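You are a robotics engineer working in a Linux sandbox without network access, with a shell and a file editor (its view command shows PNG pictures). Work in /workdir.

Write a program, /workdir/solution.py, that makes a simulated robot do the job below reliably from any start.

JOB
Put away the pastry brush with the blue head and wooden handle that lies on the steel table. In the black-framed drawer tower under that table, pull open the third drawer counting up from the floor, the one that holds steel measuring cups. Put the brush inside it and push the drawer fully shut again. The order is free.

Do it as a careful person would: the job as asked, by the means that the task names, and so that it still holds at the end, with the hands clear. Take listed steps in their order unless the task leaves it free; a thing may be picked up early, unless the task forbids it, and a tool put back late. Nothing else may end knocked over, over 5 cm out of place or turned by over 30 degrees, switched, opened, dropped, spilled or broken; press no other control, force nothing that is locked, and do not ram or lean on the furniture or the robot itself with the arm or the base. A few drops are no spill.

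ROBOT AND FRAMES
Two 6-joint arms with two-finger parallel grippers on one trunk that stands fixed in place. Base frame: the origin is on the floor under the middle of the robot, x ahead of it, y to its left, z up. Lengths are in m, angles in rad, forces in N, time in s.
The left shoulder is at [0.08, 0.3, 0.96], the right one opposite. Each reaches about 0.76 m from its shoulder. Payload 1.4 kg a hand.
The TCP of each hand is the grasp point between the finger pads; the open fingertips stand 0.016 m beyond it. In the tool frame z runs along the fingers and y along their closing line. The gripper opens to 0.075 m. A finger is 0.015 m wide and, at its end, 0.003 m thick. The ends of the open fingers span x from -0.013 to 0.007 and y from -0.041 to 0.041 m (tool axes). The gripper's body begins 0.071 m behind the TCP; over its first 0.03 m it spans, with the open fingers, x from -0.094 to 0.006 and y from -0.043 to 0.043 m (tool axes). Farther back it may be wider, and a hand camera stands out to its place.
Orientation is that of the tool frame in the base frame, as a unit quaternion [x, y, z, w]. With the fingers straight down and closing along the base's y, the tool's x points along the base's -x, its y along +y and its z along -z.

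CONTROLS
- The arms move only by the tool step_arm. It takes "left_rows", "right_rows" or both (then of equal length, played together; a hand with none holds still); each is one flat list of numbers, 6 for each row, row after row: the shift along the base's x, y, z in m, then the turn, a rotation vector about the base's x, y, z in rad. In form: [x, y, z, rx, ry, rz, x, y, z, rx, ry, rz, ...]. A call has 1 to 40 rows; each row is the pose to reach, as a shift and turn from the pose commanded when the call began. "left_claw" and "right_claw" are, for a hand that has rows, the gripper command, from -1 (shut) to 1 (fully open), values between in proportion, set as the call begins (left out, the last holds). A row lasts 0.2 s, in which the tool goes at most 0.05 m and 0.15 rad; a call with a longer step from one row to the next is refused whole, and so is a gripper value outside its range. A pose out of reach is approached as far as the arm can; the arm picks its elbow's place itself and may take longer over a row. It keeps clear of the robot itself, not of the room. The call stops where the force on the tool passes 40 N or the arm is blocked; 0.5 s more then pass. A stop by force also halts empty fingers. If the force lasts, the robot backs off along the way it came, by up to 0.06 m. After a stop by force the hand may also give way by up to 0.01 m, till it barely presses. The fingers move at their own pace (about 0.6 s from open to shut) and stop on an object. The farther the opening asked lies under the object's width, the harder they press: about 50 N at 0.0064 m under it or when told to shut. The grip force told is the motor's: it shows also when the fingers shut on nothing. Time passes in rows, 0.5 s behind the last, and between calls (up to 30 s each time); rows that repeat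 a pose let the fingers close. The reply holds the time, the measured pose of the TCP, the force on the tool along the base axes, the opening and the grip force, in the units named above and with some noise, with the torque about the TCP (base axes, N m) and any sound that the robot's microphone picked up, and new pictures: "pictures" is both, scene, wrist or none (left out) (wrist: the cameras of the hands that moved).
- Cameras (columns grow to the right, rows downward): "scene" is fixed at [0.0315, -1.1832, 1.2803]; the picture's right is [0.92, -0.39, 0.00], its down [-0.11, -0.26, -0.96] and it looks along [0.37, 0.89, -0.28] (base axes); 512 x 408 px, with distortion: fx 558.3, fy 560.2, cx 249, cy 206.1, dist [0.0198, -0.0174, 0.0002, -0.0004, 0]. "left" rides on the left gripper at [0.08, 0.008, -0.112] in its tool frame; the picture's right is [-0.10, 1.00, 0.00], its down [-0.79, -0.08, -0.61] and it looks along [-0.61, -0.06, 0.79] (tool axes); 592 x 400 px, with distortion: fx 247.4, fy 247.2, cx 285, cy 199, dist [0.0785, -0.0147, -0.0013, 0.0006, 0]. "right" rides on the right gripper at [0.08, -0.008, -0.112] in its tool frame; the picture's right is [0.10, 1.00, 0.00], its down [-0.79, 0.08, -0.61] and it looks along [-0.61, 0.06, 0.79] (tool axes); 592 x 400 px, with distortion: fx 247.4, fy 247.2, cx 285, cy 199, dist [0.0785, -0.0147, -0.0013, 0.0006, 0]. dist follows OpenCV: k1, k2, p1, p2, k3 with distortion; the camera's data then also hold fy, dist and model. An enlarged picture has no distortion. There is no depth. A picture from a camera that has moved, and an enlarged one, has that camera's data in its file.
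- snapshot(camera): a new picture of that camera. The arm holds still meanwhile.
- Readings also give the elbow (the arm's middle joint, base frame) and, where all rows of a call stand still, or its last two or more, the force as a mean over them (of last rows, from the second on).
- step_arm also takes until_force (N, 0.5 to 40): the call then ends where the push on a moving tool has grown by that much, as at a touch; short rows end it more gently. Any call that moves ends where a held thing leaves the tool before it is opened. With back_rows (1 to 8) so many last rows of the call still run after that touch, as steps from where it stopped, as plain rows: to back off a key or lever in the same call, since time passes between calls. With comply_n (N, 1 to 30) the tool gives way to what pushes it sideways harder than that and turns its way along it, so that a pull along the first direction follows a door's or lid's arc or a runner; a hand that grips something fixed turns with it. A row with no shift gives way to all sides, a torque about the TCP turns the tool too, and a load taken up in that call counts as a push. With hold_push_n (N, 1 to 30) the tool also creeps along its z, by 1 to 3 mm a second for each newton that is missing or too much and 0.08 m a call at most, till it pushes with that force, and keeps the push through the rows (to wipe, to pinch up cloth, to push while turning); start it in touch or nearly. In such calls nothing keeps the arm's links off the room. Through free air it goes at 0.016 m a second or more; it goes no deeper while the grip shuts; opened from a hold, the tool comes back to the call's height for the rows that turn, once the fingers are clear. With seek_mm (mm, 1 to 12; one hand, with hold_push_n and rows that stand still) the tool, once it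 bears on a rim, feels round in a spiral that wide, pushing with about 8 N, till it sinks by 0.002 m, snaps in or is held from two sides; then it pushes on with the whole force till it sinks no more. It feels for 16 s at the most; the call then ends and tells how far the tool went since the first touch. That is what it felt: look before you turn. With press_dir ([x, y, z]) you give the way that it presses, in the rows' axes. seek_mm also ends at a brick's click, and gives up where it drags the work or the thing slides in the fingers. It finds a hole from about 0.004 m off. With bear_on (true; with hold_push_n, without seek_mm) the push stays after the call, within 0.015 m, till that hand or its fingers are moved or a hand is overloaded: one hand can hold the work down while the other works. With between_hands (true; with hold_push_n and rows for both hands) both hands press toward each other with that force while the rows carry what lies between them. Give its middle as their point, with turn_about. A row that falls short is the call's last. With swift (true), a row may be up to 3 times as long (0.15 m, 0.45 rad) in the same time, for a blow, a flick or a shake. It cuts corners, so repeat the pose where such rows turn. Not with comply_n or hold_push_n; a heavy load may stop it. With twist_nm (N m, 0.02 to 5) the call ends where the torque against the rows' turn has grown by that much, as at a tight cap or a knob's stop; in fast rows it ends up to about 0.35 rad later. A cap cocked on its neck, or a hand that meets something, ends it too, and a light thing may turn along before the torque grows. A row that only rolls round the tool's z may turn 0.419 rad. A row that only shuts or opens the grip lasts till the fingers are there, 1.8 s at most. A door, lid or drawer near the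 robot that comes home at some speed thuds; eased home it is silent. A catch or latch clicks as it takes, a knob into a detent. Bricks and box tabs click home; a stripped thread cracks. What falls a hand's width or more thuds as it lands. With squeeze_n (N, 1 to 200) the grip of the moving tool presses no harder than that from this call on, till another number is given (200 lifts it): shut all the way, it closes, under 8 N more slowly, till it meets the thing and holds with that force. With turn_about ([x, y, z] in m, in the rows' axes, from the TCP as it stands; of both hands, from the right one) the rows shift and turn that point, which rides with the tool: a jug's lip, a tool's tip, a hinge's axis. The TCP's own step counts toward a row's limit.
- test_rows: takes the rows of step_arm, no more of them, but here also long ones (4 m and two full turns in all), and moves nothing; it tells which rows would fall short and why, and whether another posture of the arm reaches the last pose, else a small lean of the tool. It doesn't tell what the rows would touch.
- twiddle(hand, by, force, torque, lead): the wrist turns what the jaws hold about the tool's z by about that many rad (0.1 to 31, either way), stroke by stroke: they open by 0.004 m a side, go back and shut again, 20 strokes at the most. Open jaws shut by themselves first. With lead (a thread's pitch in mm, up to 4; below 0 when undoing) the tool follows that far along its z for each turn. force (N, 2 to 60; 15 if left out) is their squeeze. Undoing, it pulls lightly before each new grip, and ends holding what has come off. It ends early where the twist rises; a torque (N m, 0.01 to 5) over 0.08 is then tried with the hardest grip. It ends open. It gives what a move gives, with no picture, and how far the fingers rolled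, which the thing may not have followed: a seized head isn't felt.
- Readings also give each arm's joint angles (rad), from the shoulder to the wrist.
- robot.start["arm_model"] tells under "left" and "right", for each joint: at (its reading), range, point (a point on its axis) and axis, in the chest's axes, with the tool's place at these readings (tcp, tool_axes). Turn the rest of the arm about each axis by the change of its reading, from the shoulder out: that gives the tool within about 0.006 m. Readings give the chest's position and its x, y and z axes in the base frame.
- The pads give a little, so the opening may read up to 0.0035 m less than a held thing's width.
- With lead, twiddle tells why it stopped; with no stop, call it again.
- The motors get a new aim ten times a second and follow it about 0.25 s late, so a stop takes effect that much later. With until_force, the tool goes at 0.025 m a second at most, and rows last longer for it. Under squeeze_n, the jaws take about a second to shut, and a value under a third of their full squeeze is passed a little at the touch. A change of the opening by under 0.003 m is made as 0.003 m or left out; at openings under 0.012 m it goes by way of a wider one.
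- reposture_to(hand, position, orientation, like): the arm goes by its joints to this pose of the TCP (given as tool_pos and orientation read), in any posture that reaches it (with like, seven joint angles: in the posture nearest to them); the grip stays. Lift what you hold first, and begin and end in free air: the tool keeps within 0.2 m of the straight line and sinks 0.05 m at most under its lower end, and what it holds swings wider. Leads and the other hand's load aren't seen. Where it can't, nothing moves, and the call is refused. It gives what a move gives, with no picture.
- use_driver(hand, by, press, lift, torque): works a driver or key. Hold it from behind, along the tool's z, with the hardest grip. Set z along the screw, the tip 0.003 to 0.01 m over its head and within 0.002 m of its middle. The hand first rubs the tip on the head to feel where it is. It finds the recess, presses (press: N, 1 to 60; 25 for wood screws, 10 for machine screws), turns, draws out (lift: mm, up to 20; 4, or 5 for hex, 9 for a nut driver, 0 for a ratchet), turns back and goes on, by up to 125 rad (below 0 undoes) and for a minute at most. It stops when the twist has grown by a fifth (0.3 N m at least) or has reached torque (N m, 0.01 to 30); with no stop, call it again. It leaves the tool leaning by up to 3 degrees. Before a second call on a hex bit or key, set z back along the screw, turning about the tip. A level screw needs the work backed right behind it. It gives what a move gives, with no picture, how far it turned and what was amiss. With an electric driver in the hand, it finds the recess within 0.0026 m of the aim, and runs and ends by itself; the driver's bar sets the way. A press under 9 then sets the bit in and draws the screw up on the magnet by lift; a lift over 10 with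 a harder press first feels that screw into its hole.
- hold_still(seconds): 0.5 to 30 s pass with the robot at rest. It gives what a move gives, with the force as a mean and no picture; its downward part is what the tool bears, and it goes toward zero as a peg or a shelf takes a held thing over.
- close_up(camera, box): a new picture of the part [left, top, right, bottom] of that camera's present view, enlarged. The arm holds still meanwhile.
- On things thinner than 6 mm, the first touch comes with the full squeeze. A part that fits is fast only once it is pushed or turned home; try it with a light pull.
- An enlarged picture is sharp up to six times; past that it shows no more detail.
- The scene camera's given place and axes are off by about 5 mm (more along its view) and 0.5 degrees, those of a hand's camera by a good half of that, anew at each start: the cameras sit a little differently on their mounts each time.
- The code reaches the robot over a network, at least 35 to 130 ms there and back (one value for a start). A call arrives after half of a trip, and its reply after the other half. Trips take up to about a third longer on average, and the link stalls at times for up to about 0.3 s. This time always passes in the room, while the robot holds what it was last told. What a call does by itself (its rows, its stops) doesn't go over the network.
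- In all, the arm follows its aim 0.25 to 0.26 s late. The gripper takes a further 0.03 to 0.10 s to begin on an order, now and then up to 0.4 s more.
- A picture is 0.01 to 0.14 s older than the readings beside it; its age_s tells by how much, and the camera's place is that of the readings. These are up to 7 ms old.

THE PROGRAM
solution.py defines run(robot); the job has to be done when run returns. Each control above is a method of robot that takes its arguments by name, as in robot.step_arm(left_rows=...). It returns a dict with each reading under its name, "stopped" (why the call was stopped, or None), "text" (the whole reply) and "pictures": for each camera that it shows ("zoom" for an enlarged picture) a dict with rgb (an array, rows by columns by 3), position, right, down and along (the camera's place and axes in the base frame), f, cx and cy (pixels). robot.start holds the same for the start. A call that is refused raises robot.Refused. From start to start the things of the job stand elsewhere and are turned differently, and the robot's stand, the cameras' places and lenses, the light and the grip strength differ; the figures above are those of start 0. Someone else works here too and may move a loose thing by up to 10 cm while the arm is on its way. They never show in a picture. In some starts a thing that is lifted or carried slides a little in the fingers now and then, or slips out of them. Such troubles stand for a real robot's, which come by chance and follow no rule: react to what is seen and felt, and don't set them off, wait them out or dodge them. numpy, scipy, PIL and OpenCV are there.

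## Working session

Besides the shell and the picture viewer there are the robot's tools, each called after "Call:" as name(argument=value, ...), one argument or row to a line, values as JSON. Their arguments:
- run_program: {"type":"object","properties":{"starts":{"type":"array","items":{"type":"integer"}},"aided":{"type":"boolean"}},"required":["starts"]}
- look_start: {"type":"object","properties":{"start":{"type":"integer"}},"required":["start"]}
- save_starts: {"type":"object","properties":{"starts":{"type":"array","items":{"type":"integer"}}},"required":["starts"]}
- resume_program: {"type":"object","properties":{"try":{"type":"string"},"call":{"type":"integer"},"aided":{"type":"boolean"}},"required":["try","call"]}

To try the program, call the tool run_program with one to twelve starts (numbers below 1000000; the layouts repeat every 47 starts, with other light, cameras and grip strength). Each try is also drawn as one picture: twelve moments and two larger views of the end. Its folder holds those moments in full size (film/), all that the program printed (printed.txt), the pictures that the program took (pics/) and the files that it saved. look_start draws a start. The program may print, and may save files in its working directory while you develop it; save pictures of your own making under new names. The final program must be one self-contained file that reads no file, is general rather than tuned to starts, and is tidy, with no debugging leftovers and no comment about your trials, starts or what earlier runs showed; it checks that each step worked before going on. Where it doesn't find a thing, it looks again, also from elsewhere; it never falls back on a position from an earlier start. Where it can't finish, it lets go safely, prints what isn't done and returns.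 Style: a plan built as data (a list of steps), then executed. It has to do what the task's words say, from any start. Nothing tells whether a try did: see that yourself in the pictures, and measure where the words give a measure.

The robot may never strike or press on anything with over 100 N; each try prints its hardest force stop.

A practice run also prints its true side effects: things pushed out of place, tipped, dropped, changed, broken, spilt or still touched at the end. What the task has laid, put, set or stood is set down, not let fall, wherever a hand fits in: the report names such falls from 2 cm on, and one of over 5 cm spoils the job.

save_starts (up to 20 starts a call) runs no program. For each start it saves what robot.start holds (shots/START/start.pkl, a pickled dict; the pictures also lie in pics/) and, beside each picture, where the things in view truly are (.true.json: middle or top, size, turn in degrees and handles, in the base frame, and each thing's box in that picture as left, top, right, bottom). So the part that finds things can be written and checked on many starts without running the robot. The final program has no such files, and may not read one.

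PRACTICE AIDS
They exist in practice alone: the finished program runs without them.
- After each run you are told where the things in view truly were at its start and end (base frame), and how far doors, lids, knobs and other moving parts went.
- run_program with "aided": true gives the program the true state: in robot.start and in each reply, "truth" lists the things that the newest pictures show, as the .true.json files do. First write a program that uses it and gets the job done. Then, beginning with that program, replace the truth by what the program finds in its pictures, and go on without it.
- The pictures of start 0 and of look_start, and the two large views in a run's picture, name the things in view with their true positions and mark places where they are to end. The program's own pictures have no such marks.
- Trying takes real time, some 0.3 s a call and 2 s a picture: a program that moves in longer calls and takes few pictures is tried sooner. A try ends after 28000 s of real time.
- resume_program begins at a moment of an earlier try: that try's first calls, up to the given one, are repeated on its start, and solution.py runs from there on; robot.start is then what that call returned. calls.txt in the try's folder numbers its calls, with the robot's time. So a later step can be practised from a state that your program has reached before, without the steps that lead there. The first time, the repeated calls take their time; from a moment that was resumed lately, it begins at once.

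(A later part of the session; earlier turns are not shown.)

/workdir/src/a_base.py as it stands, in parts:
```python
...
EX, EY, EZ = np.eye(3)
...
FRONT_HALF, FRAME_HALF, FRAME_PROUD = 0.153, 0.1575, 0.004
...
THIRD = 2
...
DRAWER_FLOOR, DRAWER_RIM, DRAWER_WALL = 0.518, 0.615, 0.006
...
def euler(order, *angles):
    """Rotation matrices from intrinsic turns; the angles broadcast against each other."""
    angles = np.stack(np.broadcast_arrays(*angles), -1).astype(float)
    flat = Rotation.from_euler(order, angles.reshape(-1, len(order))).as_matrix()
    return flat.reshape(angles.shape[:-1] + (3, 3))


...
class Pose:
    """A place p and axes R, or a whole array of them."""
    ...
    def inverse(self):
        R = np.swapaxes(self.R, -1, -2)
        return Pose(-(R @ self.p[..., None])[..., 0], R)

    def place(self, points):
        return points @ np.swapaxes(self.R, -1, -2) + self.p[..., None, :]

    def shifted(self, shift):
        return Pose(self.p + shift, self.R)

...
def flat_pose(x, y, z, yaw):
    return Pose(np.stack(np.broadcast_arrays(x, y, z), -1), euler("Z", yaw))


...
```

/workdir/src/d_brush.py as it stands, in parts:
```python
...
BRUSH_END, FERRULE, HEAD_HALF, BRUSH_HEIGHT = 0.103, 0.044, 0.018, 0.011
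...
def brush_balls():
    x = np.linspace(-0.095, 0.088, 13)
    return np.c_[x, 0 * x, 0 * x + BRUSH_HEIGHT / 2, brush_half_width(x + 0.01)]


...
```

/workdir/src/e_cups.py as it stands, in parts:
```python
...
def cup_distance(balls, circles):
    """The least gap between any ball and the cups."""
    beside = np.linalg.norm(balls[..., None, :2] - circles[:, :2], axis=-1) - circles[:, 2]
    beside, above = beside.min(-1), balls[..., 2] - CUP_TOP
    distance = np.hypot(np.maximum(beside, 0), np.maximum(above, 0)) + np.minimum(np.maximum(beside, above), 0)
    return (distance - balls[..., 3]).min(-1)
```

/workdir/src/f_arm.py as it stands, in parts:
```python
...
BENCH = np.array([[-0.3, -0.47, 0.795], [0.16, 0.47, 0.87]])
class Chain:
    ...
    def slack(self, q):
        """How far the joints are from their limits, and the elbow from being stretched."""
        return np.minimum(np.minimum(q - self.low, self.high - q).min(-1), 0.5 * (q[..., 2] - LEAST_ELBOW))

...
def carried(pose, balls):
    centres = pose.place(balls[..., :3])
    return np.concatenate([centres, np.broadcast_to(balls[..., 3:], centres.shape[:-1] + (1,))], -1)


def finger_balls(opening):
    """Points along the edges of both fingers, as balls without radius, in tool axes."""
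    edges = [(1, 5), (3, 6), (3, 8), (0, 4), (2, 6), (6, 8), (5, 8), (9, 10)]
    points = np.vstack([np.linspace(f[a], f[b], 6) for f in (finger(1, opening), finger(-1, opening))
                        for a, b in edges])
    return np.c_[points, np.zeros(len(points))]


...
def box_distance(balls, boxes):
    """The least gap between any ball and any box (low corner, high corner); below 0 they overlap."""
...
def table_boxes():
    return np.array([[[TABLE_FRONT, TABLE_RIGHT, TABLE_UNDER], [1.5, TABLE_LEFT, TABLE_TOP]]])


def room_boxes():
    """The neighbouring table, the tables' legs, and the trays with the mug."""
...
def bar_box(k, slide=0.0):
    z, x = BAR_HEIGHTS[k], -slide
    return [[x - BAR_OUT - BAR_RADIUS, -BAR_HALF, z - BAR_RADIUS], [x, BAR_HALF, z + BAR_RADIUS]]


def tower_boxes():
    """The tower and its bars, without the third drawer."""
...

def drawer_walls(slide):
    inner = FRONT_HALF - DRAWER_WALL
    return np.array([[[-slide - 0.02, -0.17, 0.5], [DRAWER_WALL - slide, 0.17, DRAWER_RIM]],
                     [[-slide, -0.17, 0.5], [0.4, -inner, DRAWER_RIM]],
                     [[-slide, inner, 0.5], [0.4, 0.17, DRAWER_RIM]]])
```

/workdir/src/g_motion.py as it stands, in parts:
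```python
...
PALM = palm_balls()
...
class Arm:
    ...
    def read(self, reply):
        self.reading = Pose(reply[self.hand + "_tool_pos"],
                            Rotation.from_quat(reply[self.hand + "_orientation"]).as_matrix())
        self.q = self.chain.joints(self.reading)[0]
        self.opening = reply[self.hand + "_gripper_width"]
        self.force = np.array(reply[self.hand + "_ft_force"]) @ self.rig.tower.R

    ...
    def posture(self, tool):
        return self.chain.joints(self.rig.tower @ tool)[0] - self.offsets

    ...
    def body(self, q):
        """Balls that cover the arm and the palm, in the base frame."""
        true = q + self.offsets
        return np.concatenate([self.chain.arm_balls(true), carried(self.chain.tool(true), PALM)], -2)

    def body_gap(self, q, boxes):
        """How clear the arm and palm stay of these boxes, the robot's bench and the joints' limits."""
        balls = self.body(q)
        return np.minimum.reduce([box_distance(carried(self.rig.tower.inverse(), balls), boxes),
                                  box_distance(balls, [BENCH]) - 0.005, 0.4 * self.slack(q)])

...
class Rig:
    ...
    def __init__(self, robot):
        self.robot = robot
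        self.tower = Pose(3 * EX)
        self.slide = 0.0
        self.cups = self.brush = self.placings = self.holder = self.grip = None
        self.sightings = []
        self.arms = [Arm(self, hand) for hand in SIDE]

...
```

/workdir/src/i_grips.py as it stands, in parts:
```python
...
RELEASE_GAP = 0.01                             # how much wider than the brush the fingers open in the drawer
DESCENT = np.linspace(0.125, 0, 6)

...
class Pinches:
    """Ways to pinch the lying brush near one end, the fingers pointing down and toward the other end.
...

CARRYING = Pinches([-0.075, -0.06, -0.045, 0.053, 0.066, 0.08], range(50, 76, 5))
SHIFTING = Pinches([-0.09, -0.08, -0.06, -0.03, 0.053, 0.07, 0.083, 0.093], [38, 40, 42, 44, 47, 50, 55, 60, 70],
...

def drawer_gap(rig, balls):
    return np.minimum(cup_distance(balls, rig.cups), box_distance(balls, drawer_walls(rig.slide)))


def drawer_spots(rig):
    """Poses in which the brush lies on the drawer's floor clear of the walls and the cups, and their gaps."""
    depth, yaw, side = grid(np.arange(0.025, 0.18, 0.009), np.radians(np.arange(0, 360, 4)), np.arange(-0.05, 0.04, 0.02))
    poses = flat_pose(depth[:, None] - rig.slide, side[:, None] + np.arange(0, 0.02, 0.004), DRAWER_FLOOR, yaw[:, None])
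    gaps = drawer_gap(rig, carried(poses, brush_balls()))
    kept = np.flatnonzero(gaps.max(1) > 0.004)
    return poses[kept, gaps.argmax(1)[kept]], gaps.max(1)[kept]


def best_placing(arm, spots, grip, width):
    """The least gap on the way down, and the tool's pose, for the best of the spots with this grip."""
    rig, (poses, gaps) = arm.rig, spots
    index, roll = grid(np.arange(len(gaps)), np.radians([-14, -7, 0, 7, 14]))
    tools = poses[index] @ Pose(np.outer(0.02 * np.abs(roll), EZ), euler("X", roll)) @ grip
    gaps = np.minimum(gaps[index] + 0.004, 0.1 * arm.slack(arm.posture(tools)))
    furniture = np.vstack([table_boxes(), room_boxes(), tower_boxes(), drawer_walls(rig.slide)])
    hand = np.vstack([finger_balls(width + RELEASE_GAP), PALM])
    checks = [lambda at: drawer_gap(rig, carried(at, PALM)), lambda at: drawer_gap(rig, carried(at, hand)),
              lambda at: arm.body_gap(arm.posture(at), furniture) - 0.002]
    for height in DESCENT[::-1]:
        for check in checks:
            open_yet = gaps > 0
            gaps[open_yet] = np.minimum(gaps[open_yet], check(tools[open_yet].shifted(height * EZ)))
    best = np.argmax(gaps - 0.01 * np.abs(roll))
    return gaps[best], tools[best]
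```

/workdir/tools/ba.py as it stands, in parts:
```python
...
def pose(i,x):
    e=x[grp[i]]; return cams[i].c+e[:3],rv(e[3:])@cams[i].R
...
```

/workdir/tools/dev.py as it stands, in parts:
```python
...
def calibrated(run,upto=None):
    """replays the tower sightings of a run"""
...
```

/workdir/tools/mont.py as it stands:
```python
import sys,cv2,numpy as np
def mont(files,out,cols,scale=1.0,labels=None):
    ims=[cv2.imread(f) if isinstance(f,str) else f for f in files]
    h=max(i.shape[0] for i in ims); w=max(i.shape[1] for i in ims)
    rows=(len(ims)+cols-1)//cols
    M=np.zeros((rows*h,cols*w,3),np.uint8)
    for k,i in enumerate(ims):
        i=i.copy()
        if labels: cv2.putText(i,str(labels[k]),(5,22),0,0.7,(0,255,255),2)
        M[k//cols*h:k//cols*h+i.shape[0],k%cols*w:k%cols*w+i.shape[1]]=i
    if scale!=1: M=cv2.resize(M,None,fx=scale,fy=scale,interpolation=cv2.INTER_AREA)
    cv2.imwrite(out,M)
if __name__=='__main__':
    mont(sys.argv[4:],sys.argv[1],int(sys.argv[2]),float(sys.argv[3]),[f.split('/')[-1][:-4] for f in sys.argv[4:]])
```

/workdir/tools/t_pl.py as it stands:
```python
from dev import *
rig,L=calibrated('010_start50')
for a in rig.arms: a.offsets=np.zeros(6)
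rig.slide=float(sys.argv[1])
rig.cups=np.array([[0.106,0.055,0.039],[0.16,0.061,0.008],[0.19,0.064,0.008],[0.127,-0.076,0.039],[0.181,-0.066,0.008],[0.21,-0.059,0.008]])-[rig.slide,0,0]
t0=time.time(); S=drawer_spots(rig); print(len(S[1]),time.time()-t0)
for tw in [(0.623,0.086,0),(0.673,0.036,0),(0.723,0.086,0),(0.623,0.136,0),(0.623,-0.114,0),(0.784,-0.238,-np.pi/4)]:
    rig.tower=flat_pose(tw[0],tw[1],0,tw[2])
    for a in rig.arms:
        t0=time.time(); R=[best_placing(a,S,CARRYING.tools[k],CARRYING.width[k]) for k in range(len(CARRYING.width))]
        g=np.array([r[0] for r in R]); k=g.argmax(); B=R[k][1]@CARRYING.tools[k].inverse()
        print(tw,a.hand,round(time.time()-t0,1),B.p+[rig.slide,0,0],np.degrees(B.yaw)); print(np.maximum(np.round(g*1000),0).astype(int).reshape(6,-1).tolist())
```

```bash
cd /workdir; python - <<'E'
s=open('src/f_arm.py').read()
old=s[s.index('def drawer_walls'):]
new='''def drawer_walls(slide):
    inner = FRONT_HALF - DRAWER_WALL
    return np.array([[[-slide, -FRONT_HALF, 0.51], [DRAWER_WALL - slide, FRONT_HALF, DRAWER_RIM]],
                     [[-slide, -FRONT_HALF, 0.51], [0.4, -inner, DRAWER_RIM]],
                     [[-slide, inner, 0.51], [0.4, FRONT_HALF, DRAWER_RIM]], bar_box(THIRD, slide)])

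'''
s=s.replace(old,new).replace("np.linspace(f[a], f[b], 6)","np.linspace(f[a], f[b], 8)")
open('src/f_arm.py','w').write(s)
E
cd tools; cat >> t_pl.py <<'E'
def explain(a,k):
    g,t=best_placing(a,S,CARRYING.tools[k],CARRYING.width[k]); B=t@CARRYING.tools[k].inverse()
    ts=t.shifted(np.outer(DESCENT,EZ)); q=a.posture(ts); F=carried(ts,finger_balls(CARRYING.width[k]+RELEASE_GAP)); P=carried(ts,PALM); body=carried(rig.tower.inverse(),a.body(q))
    print(a.hand,CARRYING.station[k],np.degrees(CARRYING.pitch[k]).round(),'gap %.1f'%(g*1e3),B.p+[rig.slide,0,0],Rotation.from_matrix(B.R).as_euler('ZYX',True).round(),
      'brush %.1f fcup %.1f fwall %.1f pcup %.1f pwall %.1f table %.1f tower %.1f bench %.1f'%tuple(1e3*np.min(x) for x in (drawer_gap(rig,carried(B,brush_balls())),cup_distance(F,rig.cups),box_distance(F,drawer_walls(rig.slide)),cup_distance(P,rig.cups),box_distance(P,drawer_walls(rig.slide)),box_distance(body,np.vstack([table_boxes(),room_boxes()])),box_distance(body,tower_boxes()),box_distance(a.body(q),[BENCH]))),'slack',a.slack(q).min().round(2),q[0].round(2),q[-1].round(2))
for tw in [(0.673,0.036,0),(0.784,-0.238,-np.pi/4)]:
    rig.tower=flat_pose(tw[0],tw[1],0,tw[2])
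    for k in list(range(6))+list(range(24,30)): explain(rig.arms[1],k)
E
python t_pl.py 0.26
```

```text
451 0.6814413070678711
(0.623, 0.086, 0) left 5.9 [ 0.115 -0.01   0.52 ] -4.0000000000000195
[[4, 6, 8, 5, 0, 0], [2, 6, 6, 5, 0, 0], [4, 6, 8, 4, 0, 0], [2, 4, 1, 1, 0, 0], [3, 3, 1, 5, 0, 0], [0, 4, 4, 5, 1, 0]]
(0.623, 0.086, 0) right 5.5 [ 0.115 -0.01   0.52 ] -4.0000000000000195
[[4, 6, 8, 7, 5, 0], [2, 6, 6, 8, 5, 0], [4, 6, 8, 5, 0, 0], [2, 4, 1, 1, 0, 0], [3, 3, 1, 5, 1, 0], [0, 4, 4, 5, 3, 0]]
(0.673, 0.036, 0) left 5.3 [ 0.115 -0.01   0.52 ] -4.0000000000000195
[[4, 6, 8, 6, 0, 0], [2, 6, 6, 5, 0, 0], [4, 6, 8, 4, 0, 0], [2, 4, 1, 1, 0, 0], [3, 3, 1, 5, 0, 0], [0, 4, 4, 5, 1, 0]]
(0.673, 0.036, 0) right 4.8 [ 0.115 -0.01   0.52 ] -4.0000000000000195
[[4, 6, 8, 7, 1, 0], [2, 6, 6, 5, 0, 0], [4, 6, 8, 5, 0, 0], [2, 4, 1, 1, 0, 0], [3, 3, 1, 5, 0, 0], [0, 4, 4, 5, 1, 0]]
(0.723, 0.086, 0) left 4.9 [ 0.115 -0.01   0.52 ] -4.0000000000000195
[[4, 6, 8, 4, 0, 0], [2, 6, 6, 5, 0, 0], [4, 6, 8, 3, 0, 0], [2, 4, 1, 1, 0, 0], [3, 3, 1, 4, 0, 0], [0, 4, 4, 3, 0, 0]]
(0.723, 0.086, 0) right 1.2 [ 0.133 -0.01   0.523] -4.00000000000002
[[4, 3, 0, 0, 0, 0], [2, 5, 4, 3, 0, 0], [4, 4, 0, 0, 0, 0], [0, 2, 0, 0, 0, 0], [2, 1, 0, 0, 0, 0], [0, 2, 3, 2, 0, 0]]
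(0.623, 0.136, 0) left 6.2 [ 0.115 -0.01   0.52 ] -4.0000000000000195
[[4, 6, 8, 4, 0, 0], [2, 6, 6, 5, 0, 0], [4, 6, 8, 3, 0, 0], [2, 4, 1, 1, 0, 0], [3, 3, 1, 4, 0, 0], [0, 4, 4, 4, 0, 0]]
(0.623, 0.136, 0) right 3.3 [ 0.142 -0.01   0.52 ] -3.713244030439204e-16
[[5, 6, 8, 8, 6, 0], [2, 6, 6, 7, 5, 0], [4, 5, 7, 3, 0, 0], [2, 4, 0, 0, 0, 0], [3, 3, 1, 5, 3, 0], [0, 4, 4, 5, 3, 0]]
(0.623, -0.114, 0) left 1.7 [ 0.133 -0.014  0.523] 12.000000000000002
[[3, 3, 3, 5, 6, 0], [2, 3, 3, 5, 5, 0], [4, 4, 2, 0, 0, 0], [0, 0, 0, 2, 0, 0], [0, 0, 0, 0, 0, 0], [0, 1, 0, 0, 0, 0]]
(0.623, -0.114, 0) right 5.4 [ 0.115 -0.01   0.52 ] -4.0000000000000195
[[4, 6, 8, 4, 0, 0], [2, 6, 6, 5, 0, 0], [4, 6, 8, 3, 0, 0], [2, 4, 1, 0, 0, 0], [3, 3, 1, 4, 0, 0], [0, 4, 4, 4, 0, 0]]
(0.784, -0.238, -0.7853981633974483) left 0.3 [ 0.034 -0.038  0.518] 84.0
[[0, 0, 0, 0, 0, 0], [0, 0, 0, 0, 0, 0], [0, 0, 0, 0, 0, 0], [0, 0, 0, 0, 0, 0], [0, 0, 0, 0, 0, 0], [0, 0, 0, 0, 0, 0]]
(0.784, -0.238, -0.7853981633974483) right 0.9 [ 0.151 -0.006  0.523] 7.999999999999998
[[2, 0, 0, 0, 0, 0], [0, 0, 0, 1, 0, 0], [0, 0, 0, 0, 0, 0], [0, 0, 0, 0, 0, 0], [0, 0, 0, 0, 0, 0], [0, 0, 0, 0, 0, 0]]
right -0.075 50.0 gap 4.1 [ 0.151 -0.01   0.518] [0. 0. 0.] brush 17.8 fcup 5.2 fwall 15.8 pcup 45.8 pwall 6.1 table 43.0 tower 137.4 bench 47.2 slack 0.38 [ 0.75  1.18  1.43 -0.02  0.45  0.62] [ 0.75  1.6   1.11 -0.12  0.45  0.62]
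right -0.075 55.0 gap 5.7 [ 0.151 -0.006  0.518] [8. 0. 0.] brush 18.5 fcup 5.7 fwall 17.0 pcup 49.3 pwall 9.7 table 25.1 tower 121.1 bench 50.7 slack 0.38 [0.7  1.17 1.42 0.02 0.31 0.48] [ 0.7   1.59  1.12 -0.09  0.31  0.48]
right -0.075 60.0 gap 7.7 [ 0.142 -0.01   0.52 ] [0. 0. 7.] brush 17.7 fcup 7.7 fwall 18.3 pcup 52.4 pwall 11.5 table 18.5 tower 124.8 bench 54.0 slack 0.38 [0.69 1.16 1.41 0.09 0.24 0.66] [ 0.69  1.56  1.12 -0.03  0.24  0.66]
right -0.075 65.0 gap 6.8 [ 0.133 -0.014  0.518] [0. 0. 0.] brush 13.5 fcup 6.8 fwall 15.5 pcup 49.2 pwall 9.6 table 9.6 tower 123.3 bench 43.4 slack 0.27 [0.71 1.23 1.22 0.36 0.28 0.66] [0.71 1.64 0.9  0.26 0.28 0.66]
right -0.075 70.0 gap 1.2 [ 0.124 -0.01   0.52 ] [-4.  0.  7.] brush 14.6 fcup 7.7 fwall 9.9 pcup 52.9 pwall 5.0 table 3.2 tower 117.2 bench 48.0 slack 0.3 [0.68 1.21 1.25 0.35 0.15 0.75] [0.68 1.61 0.95 0.24 0.15 0.75]
right -0.075 75.0 gap -0.5 [ 0.115 -0.014  0.518] [28.  0.  0.] brush 10.5 fcup -0.5 fwall 3.8 pcup 44.4 pwall 1.2 table -17.3 tower 96.7 bench 47.3 slack 0.27 [0.62 1.22 1.21 0.45 0.03 0.13] [0.62 1.63 0.9  0.35 0.03 0.13]
right 0.066 50.0 gap 2.6 [ 0.142 -0.014  0.518] [-176.    0.    0.] brush 8.0 fcup 2.6 fwall 12.6 pcup 50.8 pwall 5.1 table 42.9 tower 134.9 bench 51.4 slack 0.42 [ 0.73  1.16  1.5  -0.1   0.4   0.53] [ 0.73  1.58  1.2  -0.22  0.4   0.53]
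right 0.066 55.0 gap 2.5 [ 0.133 -0.014  0.518] [180.   0.   0.] brush 12.7 fcup 2.5 fwall 12.3 pcup 50.0 pwall 4.7 table 35.2 tower 135.5 bench 49.5 slack 0.37 [0.74 1.18 1.4  0.09 0.39 0.64] [ 0.74  1.59  1.1  -0.02  0.39  0.64]
right 0.066 60.0 gap 1.4 [ 0.133 -0.014  0.518] [-176.    0.    0.] brush 11.9 fcup 1.4 fwall 15.1 pcup 50.5 pwall 9.3 table 17.6 tower 122.3 bench 49.3 slack 0.34 [0.7  1.19 1.34 0.18 0.3  0.56] [0.7  1.6  1.04 0.07 0.3  0.56]
right 0.066 65.0 gap 4.9 [ 0.124 -0.01   0.52 ] [180.   0.  -7.] brush 12.0 fcup 4.9 fwall 15.5 pcup 52.4 pwall 9.6 table 10.1 tower 123.3 bench 52.9 slack 0.35 [0.68 1.17 1.35 0.2  0.18 0.67] [0.68 1.57 1.07 0.09 0.18 0.67]
right 0.066 70.0 gap -0.1 [ 0.052 -0.034  0.518] [-84.   0.   0.] brush 7.5 fcup 0.0 fwall -0.1 pcup 35.7 pwall 8.8 table -35.8 tower 79.1 bench 60.1 slack 0.35 [ 0.49  1.17  1.33  0.51 -0.32 -1.17] [ 0.49  1.56  1.06  0.39 -0.32 -1.17]
right 0.066 75.0 gap -1.0 [0.052 0.014 0.518] [-92.   0.   0.] brush 5.6 fcup -1.8 fwall -2.9 pcup 34.3 pwall -1.0 table -21.0 tower 93.1 bench 43.8 slack 0.23 [ 0.61  1.24  1.15  0.58 -0.21 -0.91] [ 0.61  1.66  0.83  0.5  -0.21 -0.91]
right -0.075 50.0 gap 1.8 [ 0.151 -0.006  0.523] [ 8. -0. 14.] brush 17.1 fcup 2.4 fwall 14.0 pcup 45.3 pwall 4.9 table 52.0 tower 127.8 bench 19.9 slack 0.02 [0.37 1.37 1.02 0.17 0.47 0.97] [0.37 1.91 0.4  0.25 0.47 0.97]
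right -0.075 55.0 gap -0.4 [ 0.052 -0.01   0.518] [100.   0.   0.] brush 7.5 fcup -0.4 fwall 8.3 pcup 26.0 pwall 1.5 table -29.8 tower 87.9 bench 56.5 slack 0.28 [ 0.18  1.24  1.26  0.19 -0.42 -0.68] [ 0.18  1.66  0.92  0.11 -0.42 -0.68]
right -0.075 60.0 gap -0.1 [0.034 0.03  0.518] [84.  0.  0.] brush 9.4 fcup 29.2 fwall -4.1 pcup 39.7 pwall -0.1 table 32.1 tower 146.1 bench 44.9 slack 0.19 [ 0.33  1.29  1.13  0.23 -0.17 -0.31] [ 0.33  1.72  0.74  0.18 -0.17 -0.31]
right -0.075 65.0 gap -0.2 [ 0.034 -0.01   0.52 ] [92.  0. -7.] brush 6.3 fcup 30.7 fwall -2.8 pcup 50.8 pwall -0.2 table 36.8 tower 150.8 bench 61.3 slack 0.33 [ 0.31  1.19  1.31  0.2  -0.11 -0.51] [ 0.31  1.59  1.02  0.09 -0.11 -0.51]
right -0.075 70.0 gap -0.1 [ 0.043 -0.034  0.518] [96.  0.  0.] brush 9.8 fcup 14.8 fwall 1.3 pcup 41.6 pwall -0.1 table -6.0 tower 108.1 bench 52.7 slack 0.21 [ 0.24  1.26  1.13  0.47 -0.21 -0.62] [ 0.24  1.68  0.79  0.39 -0.21 -0.62]
right -0.075 75.0 gap -0.9 [ 0.043 -0.034  0.518] [96.  0.  0.] brush 9.8 fcup 15.6 fwall -0.9 pcup 40.1 pwall 2.3 table -4.1 tower 109.9 bench 35.1 slack 0.05 [ 0.26  1.33  0.96  0.63 -0.15 -0.61] [ 0.26  1.82  0.47  0.64 -0.15 -0.61]
right 0.066 50.0 gap -0.1 [0.043 0.03  0.518] [-76.   0.   0.] brush 5.4 fcup -10.5 fwall 6.0 pcup 18.6 pwall -9.1 table -29.1 tower 84.9 bench 23.4 slack -0.0 [ 0.21  1.37  1.    0.25 -0.49 -0.68] [ 0.21  1.92  0.36  0.34 -0.49 -0.68]
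right 0.066 55.0 gap -0.4 [ 0.043 -0.022  0.518] [-84.   0.   0.] brush 18.4 fcup 8.2 fwall -3.0 pcup 34.0 pwall -0.4 table -8.5 tower 109.7 bench 63.1 slack 0.36 [ 0.21  1.18  1.38  0.08 -0.37 -0.59] [ 0.21  1.6   1.07 -0.03 -0.37 -0.59]
right 0.066 60.0 gap -0.4 [0.043 0.03  0.518] [-92.   0.   0.] brush 13.4 fcup 4.4 fwall -4.1 pcup 29.4 pwall -9.7 table 12.9 tower 126.9 bench 23.8 slack -0.0 [ 0.3   1.36  0.96  0.34 -0.22 -0.39] [ 0.3   1.9   0.35  0.41 -0.22 -0.39]
right 0.066 65.0 gap -0.5 [ 0.052 -0.014  0.518] [-92.   0.   0.] brush 4.5 fcup 6.1 fwall -2.9 pcup 34.8 pwall -0.5 table 0.3 tower 114.3 bench 48.7 slack 0.19 [ 0.26  1.28  1.11  0.36 -0.2  -0.45] [ 0.26  1.71  0.75  0.3  -0.2  -0.45]
right 0.066 70.0 gap -0.1 [ 0.052 -0.034  0.518] [-84.   0.   0.] brush 7.5 fcup 0.0 fwall -0.1 pcup 35.7 pwall 8.8 table -14.3 tower 99.7 bench 42.5 slack 0.12 [ 0.24  1.31  1.02  0.53 -0.21 -0.62] [ 0.24  1.76  0.6   0.5  -0.21 -0.62]
right 0.066 75.0 gap -0.1 [ 0.034 -0.034  0.518] [-84.   0.   0.] brush 7.5 fcup 15.3 fwall -3.8 pcup 40.5 pwall -5.9 table 7.1 tower 121.1 bench 27.9 slack -0.0 [ 0.28  1.35  0.93  0.65 -0.15 -0.59] [ 0.28  1.87  0.36  0.7  -0.15 -0.59]
```

```bash
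cd /workdir; python - <<'E'
s=open('src/i_grips.py').read()
old=s[s.index('def drawer_gap'):]
new='''def drawer_gap(rig, balls):
    return np.minimum(cup_distance(balls, rig.cups) + CUP_GRACE, box_distance(balls, drawer_walls(rig.slide)))


def drawer_spots(rig):
    """Rows (x, y, yaw) where the brush would lie on the drawer's floor clear of the walls and the cups."""
    x, yaw, y = np.meshgrid(np.arange(0.034, 0.18, 0.012) - rig.slide, np.radians(np.arange(0, 360, 7.5)),
                            np.arange(-0.05, 0.051, 0.005), indexing="ij")
    gaps = drawer_gap(rig, carried(flat_pose(x, y, DRAWER_FLOOR, yaw), brush_balls()))
    return np.stack([x, y, yaw], -1)[(gaps > 0.008) & (gaps >= gaps.max(-1, keepdims=True) - 0.001)]


def best_placing(arm, grip, width):
    """Search the drawer for where this grip best lays the brush down. Gives the room to spare and the tool's pose."""
    rig, chance = arm.rig, np.random.default_rng(0)
    furniture = np.vstack([table_boxes(), room_boxes(), tower_boxes(), drawer_walls(rig.slide)])
    brush, fingers = carried(grip.inverse(), brush_balls()), finger_balls(width + RELEASE_GAP)
    balls = np.vstack([brush, fingers, PALM])

    def judge(rows):
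        """Rows are x, y, yaw, dip and roll of the brush."""
        tools = Pose(rows[:, :3] * [1, 1, 0], euler("ZYX", *rows[:, 2:].T)) @ grip
        undersides = tools.place(brush[:, :3])[..., 2] - BRUSH_HEIGHT / 2
        lowest = np.minimum(undersides.min(1), tools.place(fingers[:, :3])[..., 2].min(1))
        tools = tools.shifted(np.outer(DRAWER_FLOOR - lowest, EZ))
        gaps = np.minimum(0.1 * arm.slack(arm.posture(tools)), 0.015)
        for height in DESCENT[::-1]:
            live = gaps > -0.008
            at = tools[live].shifted(height * EZ)
            gaps[live] = np.minimum.reduce([gaps[live], drawer_gap(rig, carried(at, balls)),
                                            arm.body_gap(arm.posture(at), furniture) - 0.002])
        fall = undersides.mean(1) - lowest
        return gaps - 0.15 * fall - np.maximum(fall - 0.012, 0) - 0.006 * np.abs(rows[:, 4]), tools

    rows = np.c_[rig.spots, np.zeros((len(rig.spots), 2))]
    scores = judge(rows)[0]
    for spread in (1, 0.8, 0.5, 0.3):
        kept = np.argsort(-scores)[:8]
        tried = np.repeat(rows[kept], 8, 0) + spread * chance.normal(size=(64, 5)) * [0.007, 0.006, 0.08, 0.05, 0.15]
        rows, scores = np.vstack([rows[kept], tried]), np.r_[scores[kept], judge(tried)[0]]
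    score, tool = judge(rows[[np.argmax(scores)]])
    return score[0], tool[0]
'''
s=s.replace(old,new)
s=s.replace("DESCENT = np.linspace(0.125, 0, 6)","CUP_GRACE = 0.004                              # the loose cups give way to a graze\nDESCENT = np.linspace(0.115, 0, 5)")
s=s.replace("CARRYING = Pinches([-0.075, -0.06, -0.045, 0.053, 0.066, 0.08], range(50, 76, 5))","CARRYING = Pinches([-0.075, -0.05, 0.055, 0.078], range(50, 71, 5))")
open('src/i_grips.py','w').write(s)
s=open('src/g_motion.py').read()
s=s.replace("self.cups = self.brush","self.cups = self.spots = self.brush")
open('src/g_motion.py','w').write(s)
E
cd tools; cat > t_pl.py <<'E'
from dev import *
rig,L=calibrated('010_start50')
for a in rig.arms: a.offsets=np.zeros(6)
rig.slide=float(sys.argv[1])
rig.cups=np.array([[0.106,0.055,0.039],[0.16,0.061,0.008],[0.19,0.064,0.008],[0.127,-0.076,0.039],[0.181,-0.066,0.008],[0.21,-0.059,0.008]])-[rig.slide,0,0]
t0=time.time(); rig.spots=drawer_spots(rig); print(len(rig.spots),time.time()-t0)
for tw in [(0.623,0.086,0),(0.723,0.086,0),(0.623,-0.114,0),(0.784,-0.238,-np.pi/4)]:
    rig.tower=flat_pose(tw[0],tw[1],0,tw[2])
    for a in rig.arms:
        t0=time.time(); R=[best_placing(a,CARRYING.tools[k],CARRYING.width[k]) for k in range(len(CARRYING.width))]
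        g=np.array([r[0] for r in R]); k=g.argmax(); B=R[k][1]@CARRYING.tools[k].inverse()
        print(tw,a.hand,round(time.time()-t0,1),B.p+[rig.slide,0,0],Rotation.from_matrix(B.R).as_euler('ZYX',True).round()); print(np.maximum(np.round(g*1000),-9).astype(int).reshape(4,-1).tolist())
E
python t_pl.py 0.26
```

```text
182 0.22146105766296387
(0.623, 0.086, 0) left 7.8 [ 0.15  -0.013  0.521] [0. 2. 1.]
[[11, 12, 9, 9, 3], [12, 11, 10, 9, 4], [9, 8, 7, 4, 4], [7, 8, 8, 6, 2]]
(0.623, 0.086, 0) right 6.4 [ 0.152 -0.018  0.528] [-1.  6. -2.]
[[13, 11, 12, 9, 8], [10, 12, 10, 10, -2], [9, 8, 8, 5, -3], [7, 9, 8, 7, 6]]
(0.723, 0.086, 0) left 7.5 [ 0.126 -0.018  0.521] [-2.  2. -0.]
[[10, 11, 10, 5, 1], [10, 11, 10, 9, 2], [8, 7, 7, 3, -2], [7, 7, 7, 5, -2]]
(0.723, 0.086, 0) right 5.9 [ 0.132 -0.003  0.53 ] [-168.   -7.  -15.]
[[6, 6, -1, -2, -2], [6, 3, 1, -2, -3], [4, 1, -3, -2, -9], [5, 6, -3, -2, -2]]
(0.623, -0.114, 0) left 5.8 [ 0.154 -0.021  0.527] [-0.  6. -6.]
[[10, 8, 7, 5, -1], [9, 9, 7, 3, -3], [5, 6, 5, -2, -2], [5, 7, 4, -3, -2]]
(0.623, -0.114, 0) right 7.0 [ 0.153 -0.015  0.525] [-1.  5.  0.]
[[11, 11, 10, 5, 1], [11, 11, 10, 9, 3], [8, 7, 7, 4, 2], [7, 7, 7, 6, -2]]
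(0.784, -0.238, -0.7853981633974483) left 2.4 [0.046 0.01  0.518] [-97.   0.   0.]
[[-9, -9, -8, -9, -9], [-9, -8, -9, -9, -9], [-9, -9, -9, -9, -9], [-9, -9, -9, -9, -9]]
(0.784, -0.238, -0.7853981633974483) right 6.1 [ 0.111 -0.008  0.53 ] [25.  7.  9.]
[[2, -2, -2, -2, -2], [3, -2, 1, -2, -3], [-2, -3, -3, -3, -2], [-3, -3, -3, -3, -3]]
```

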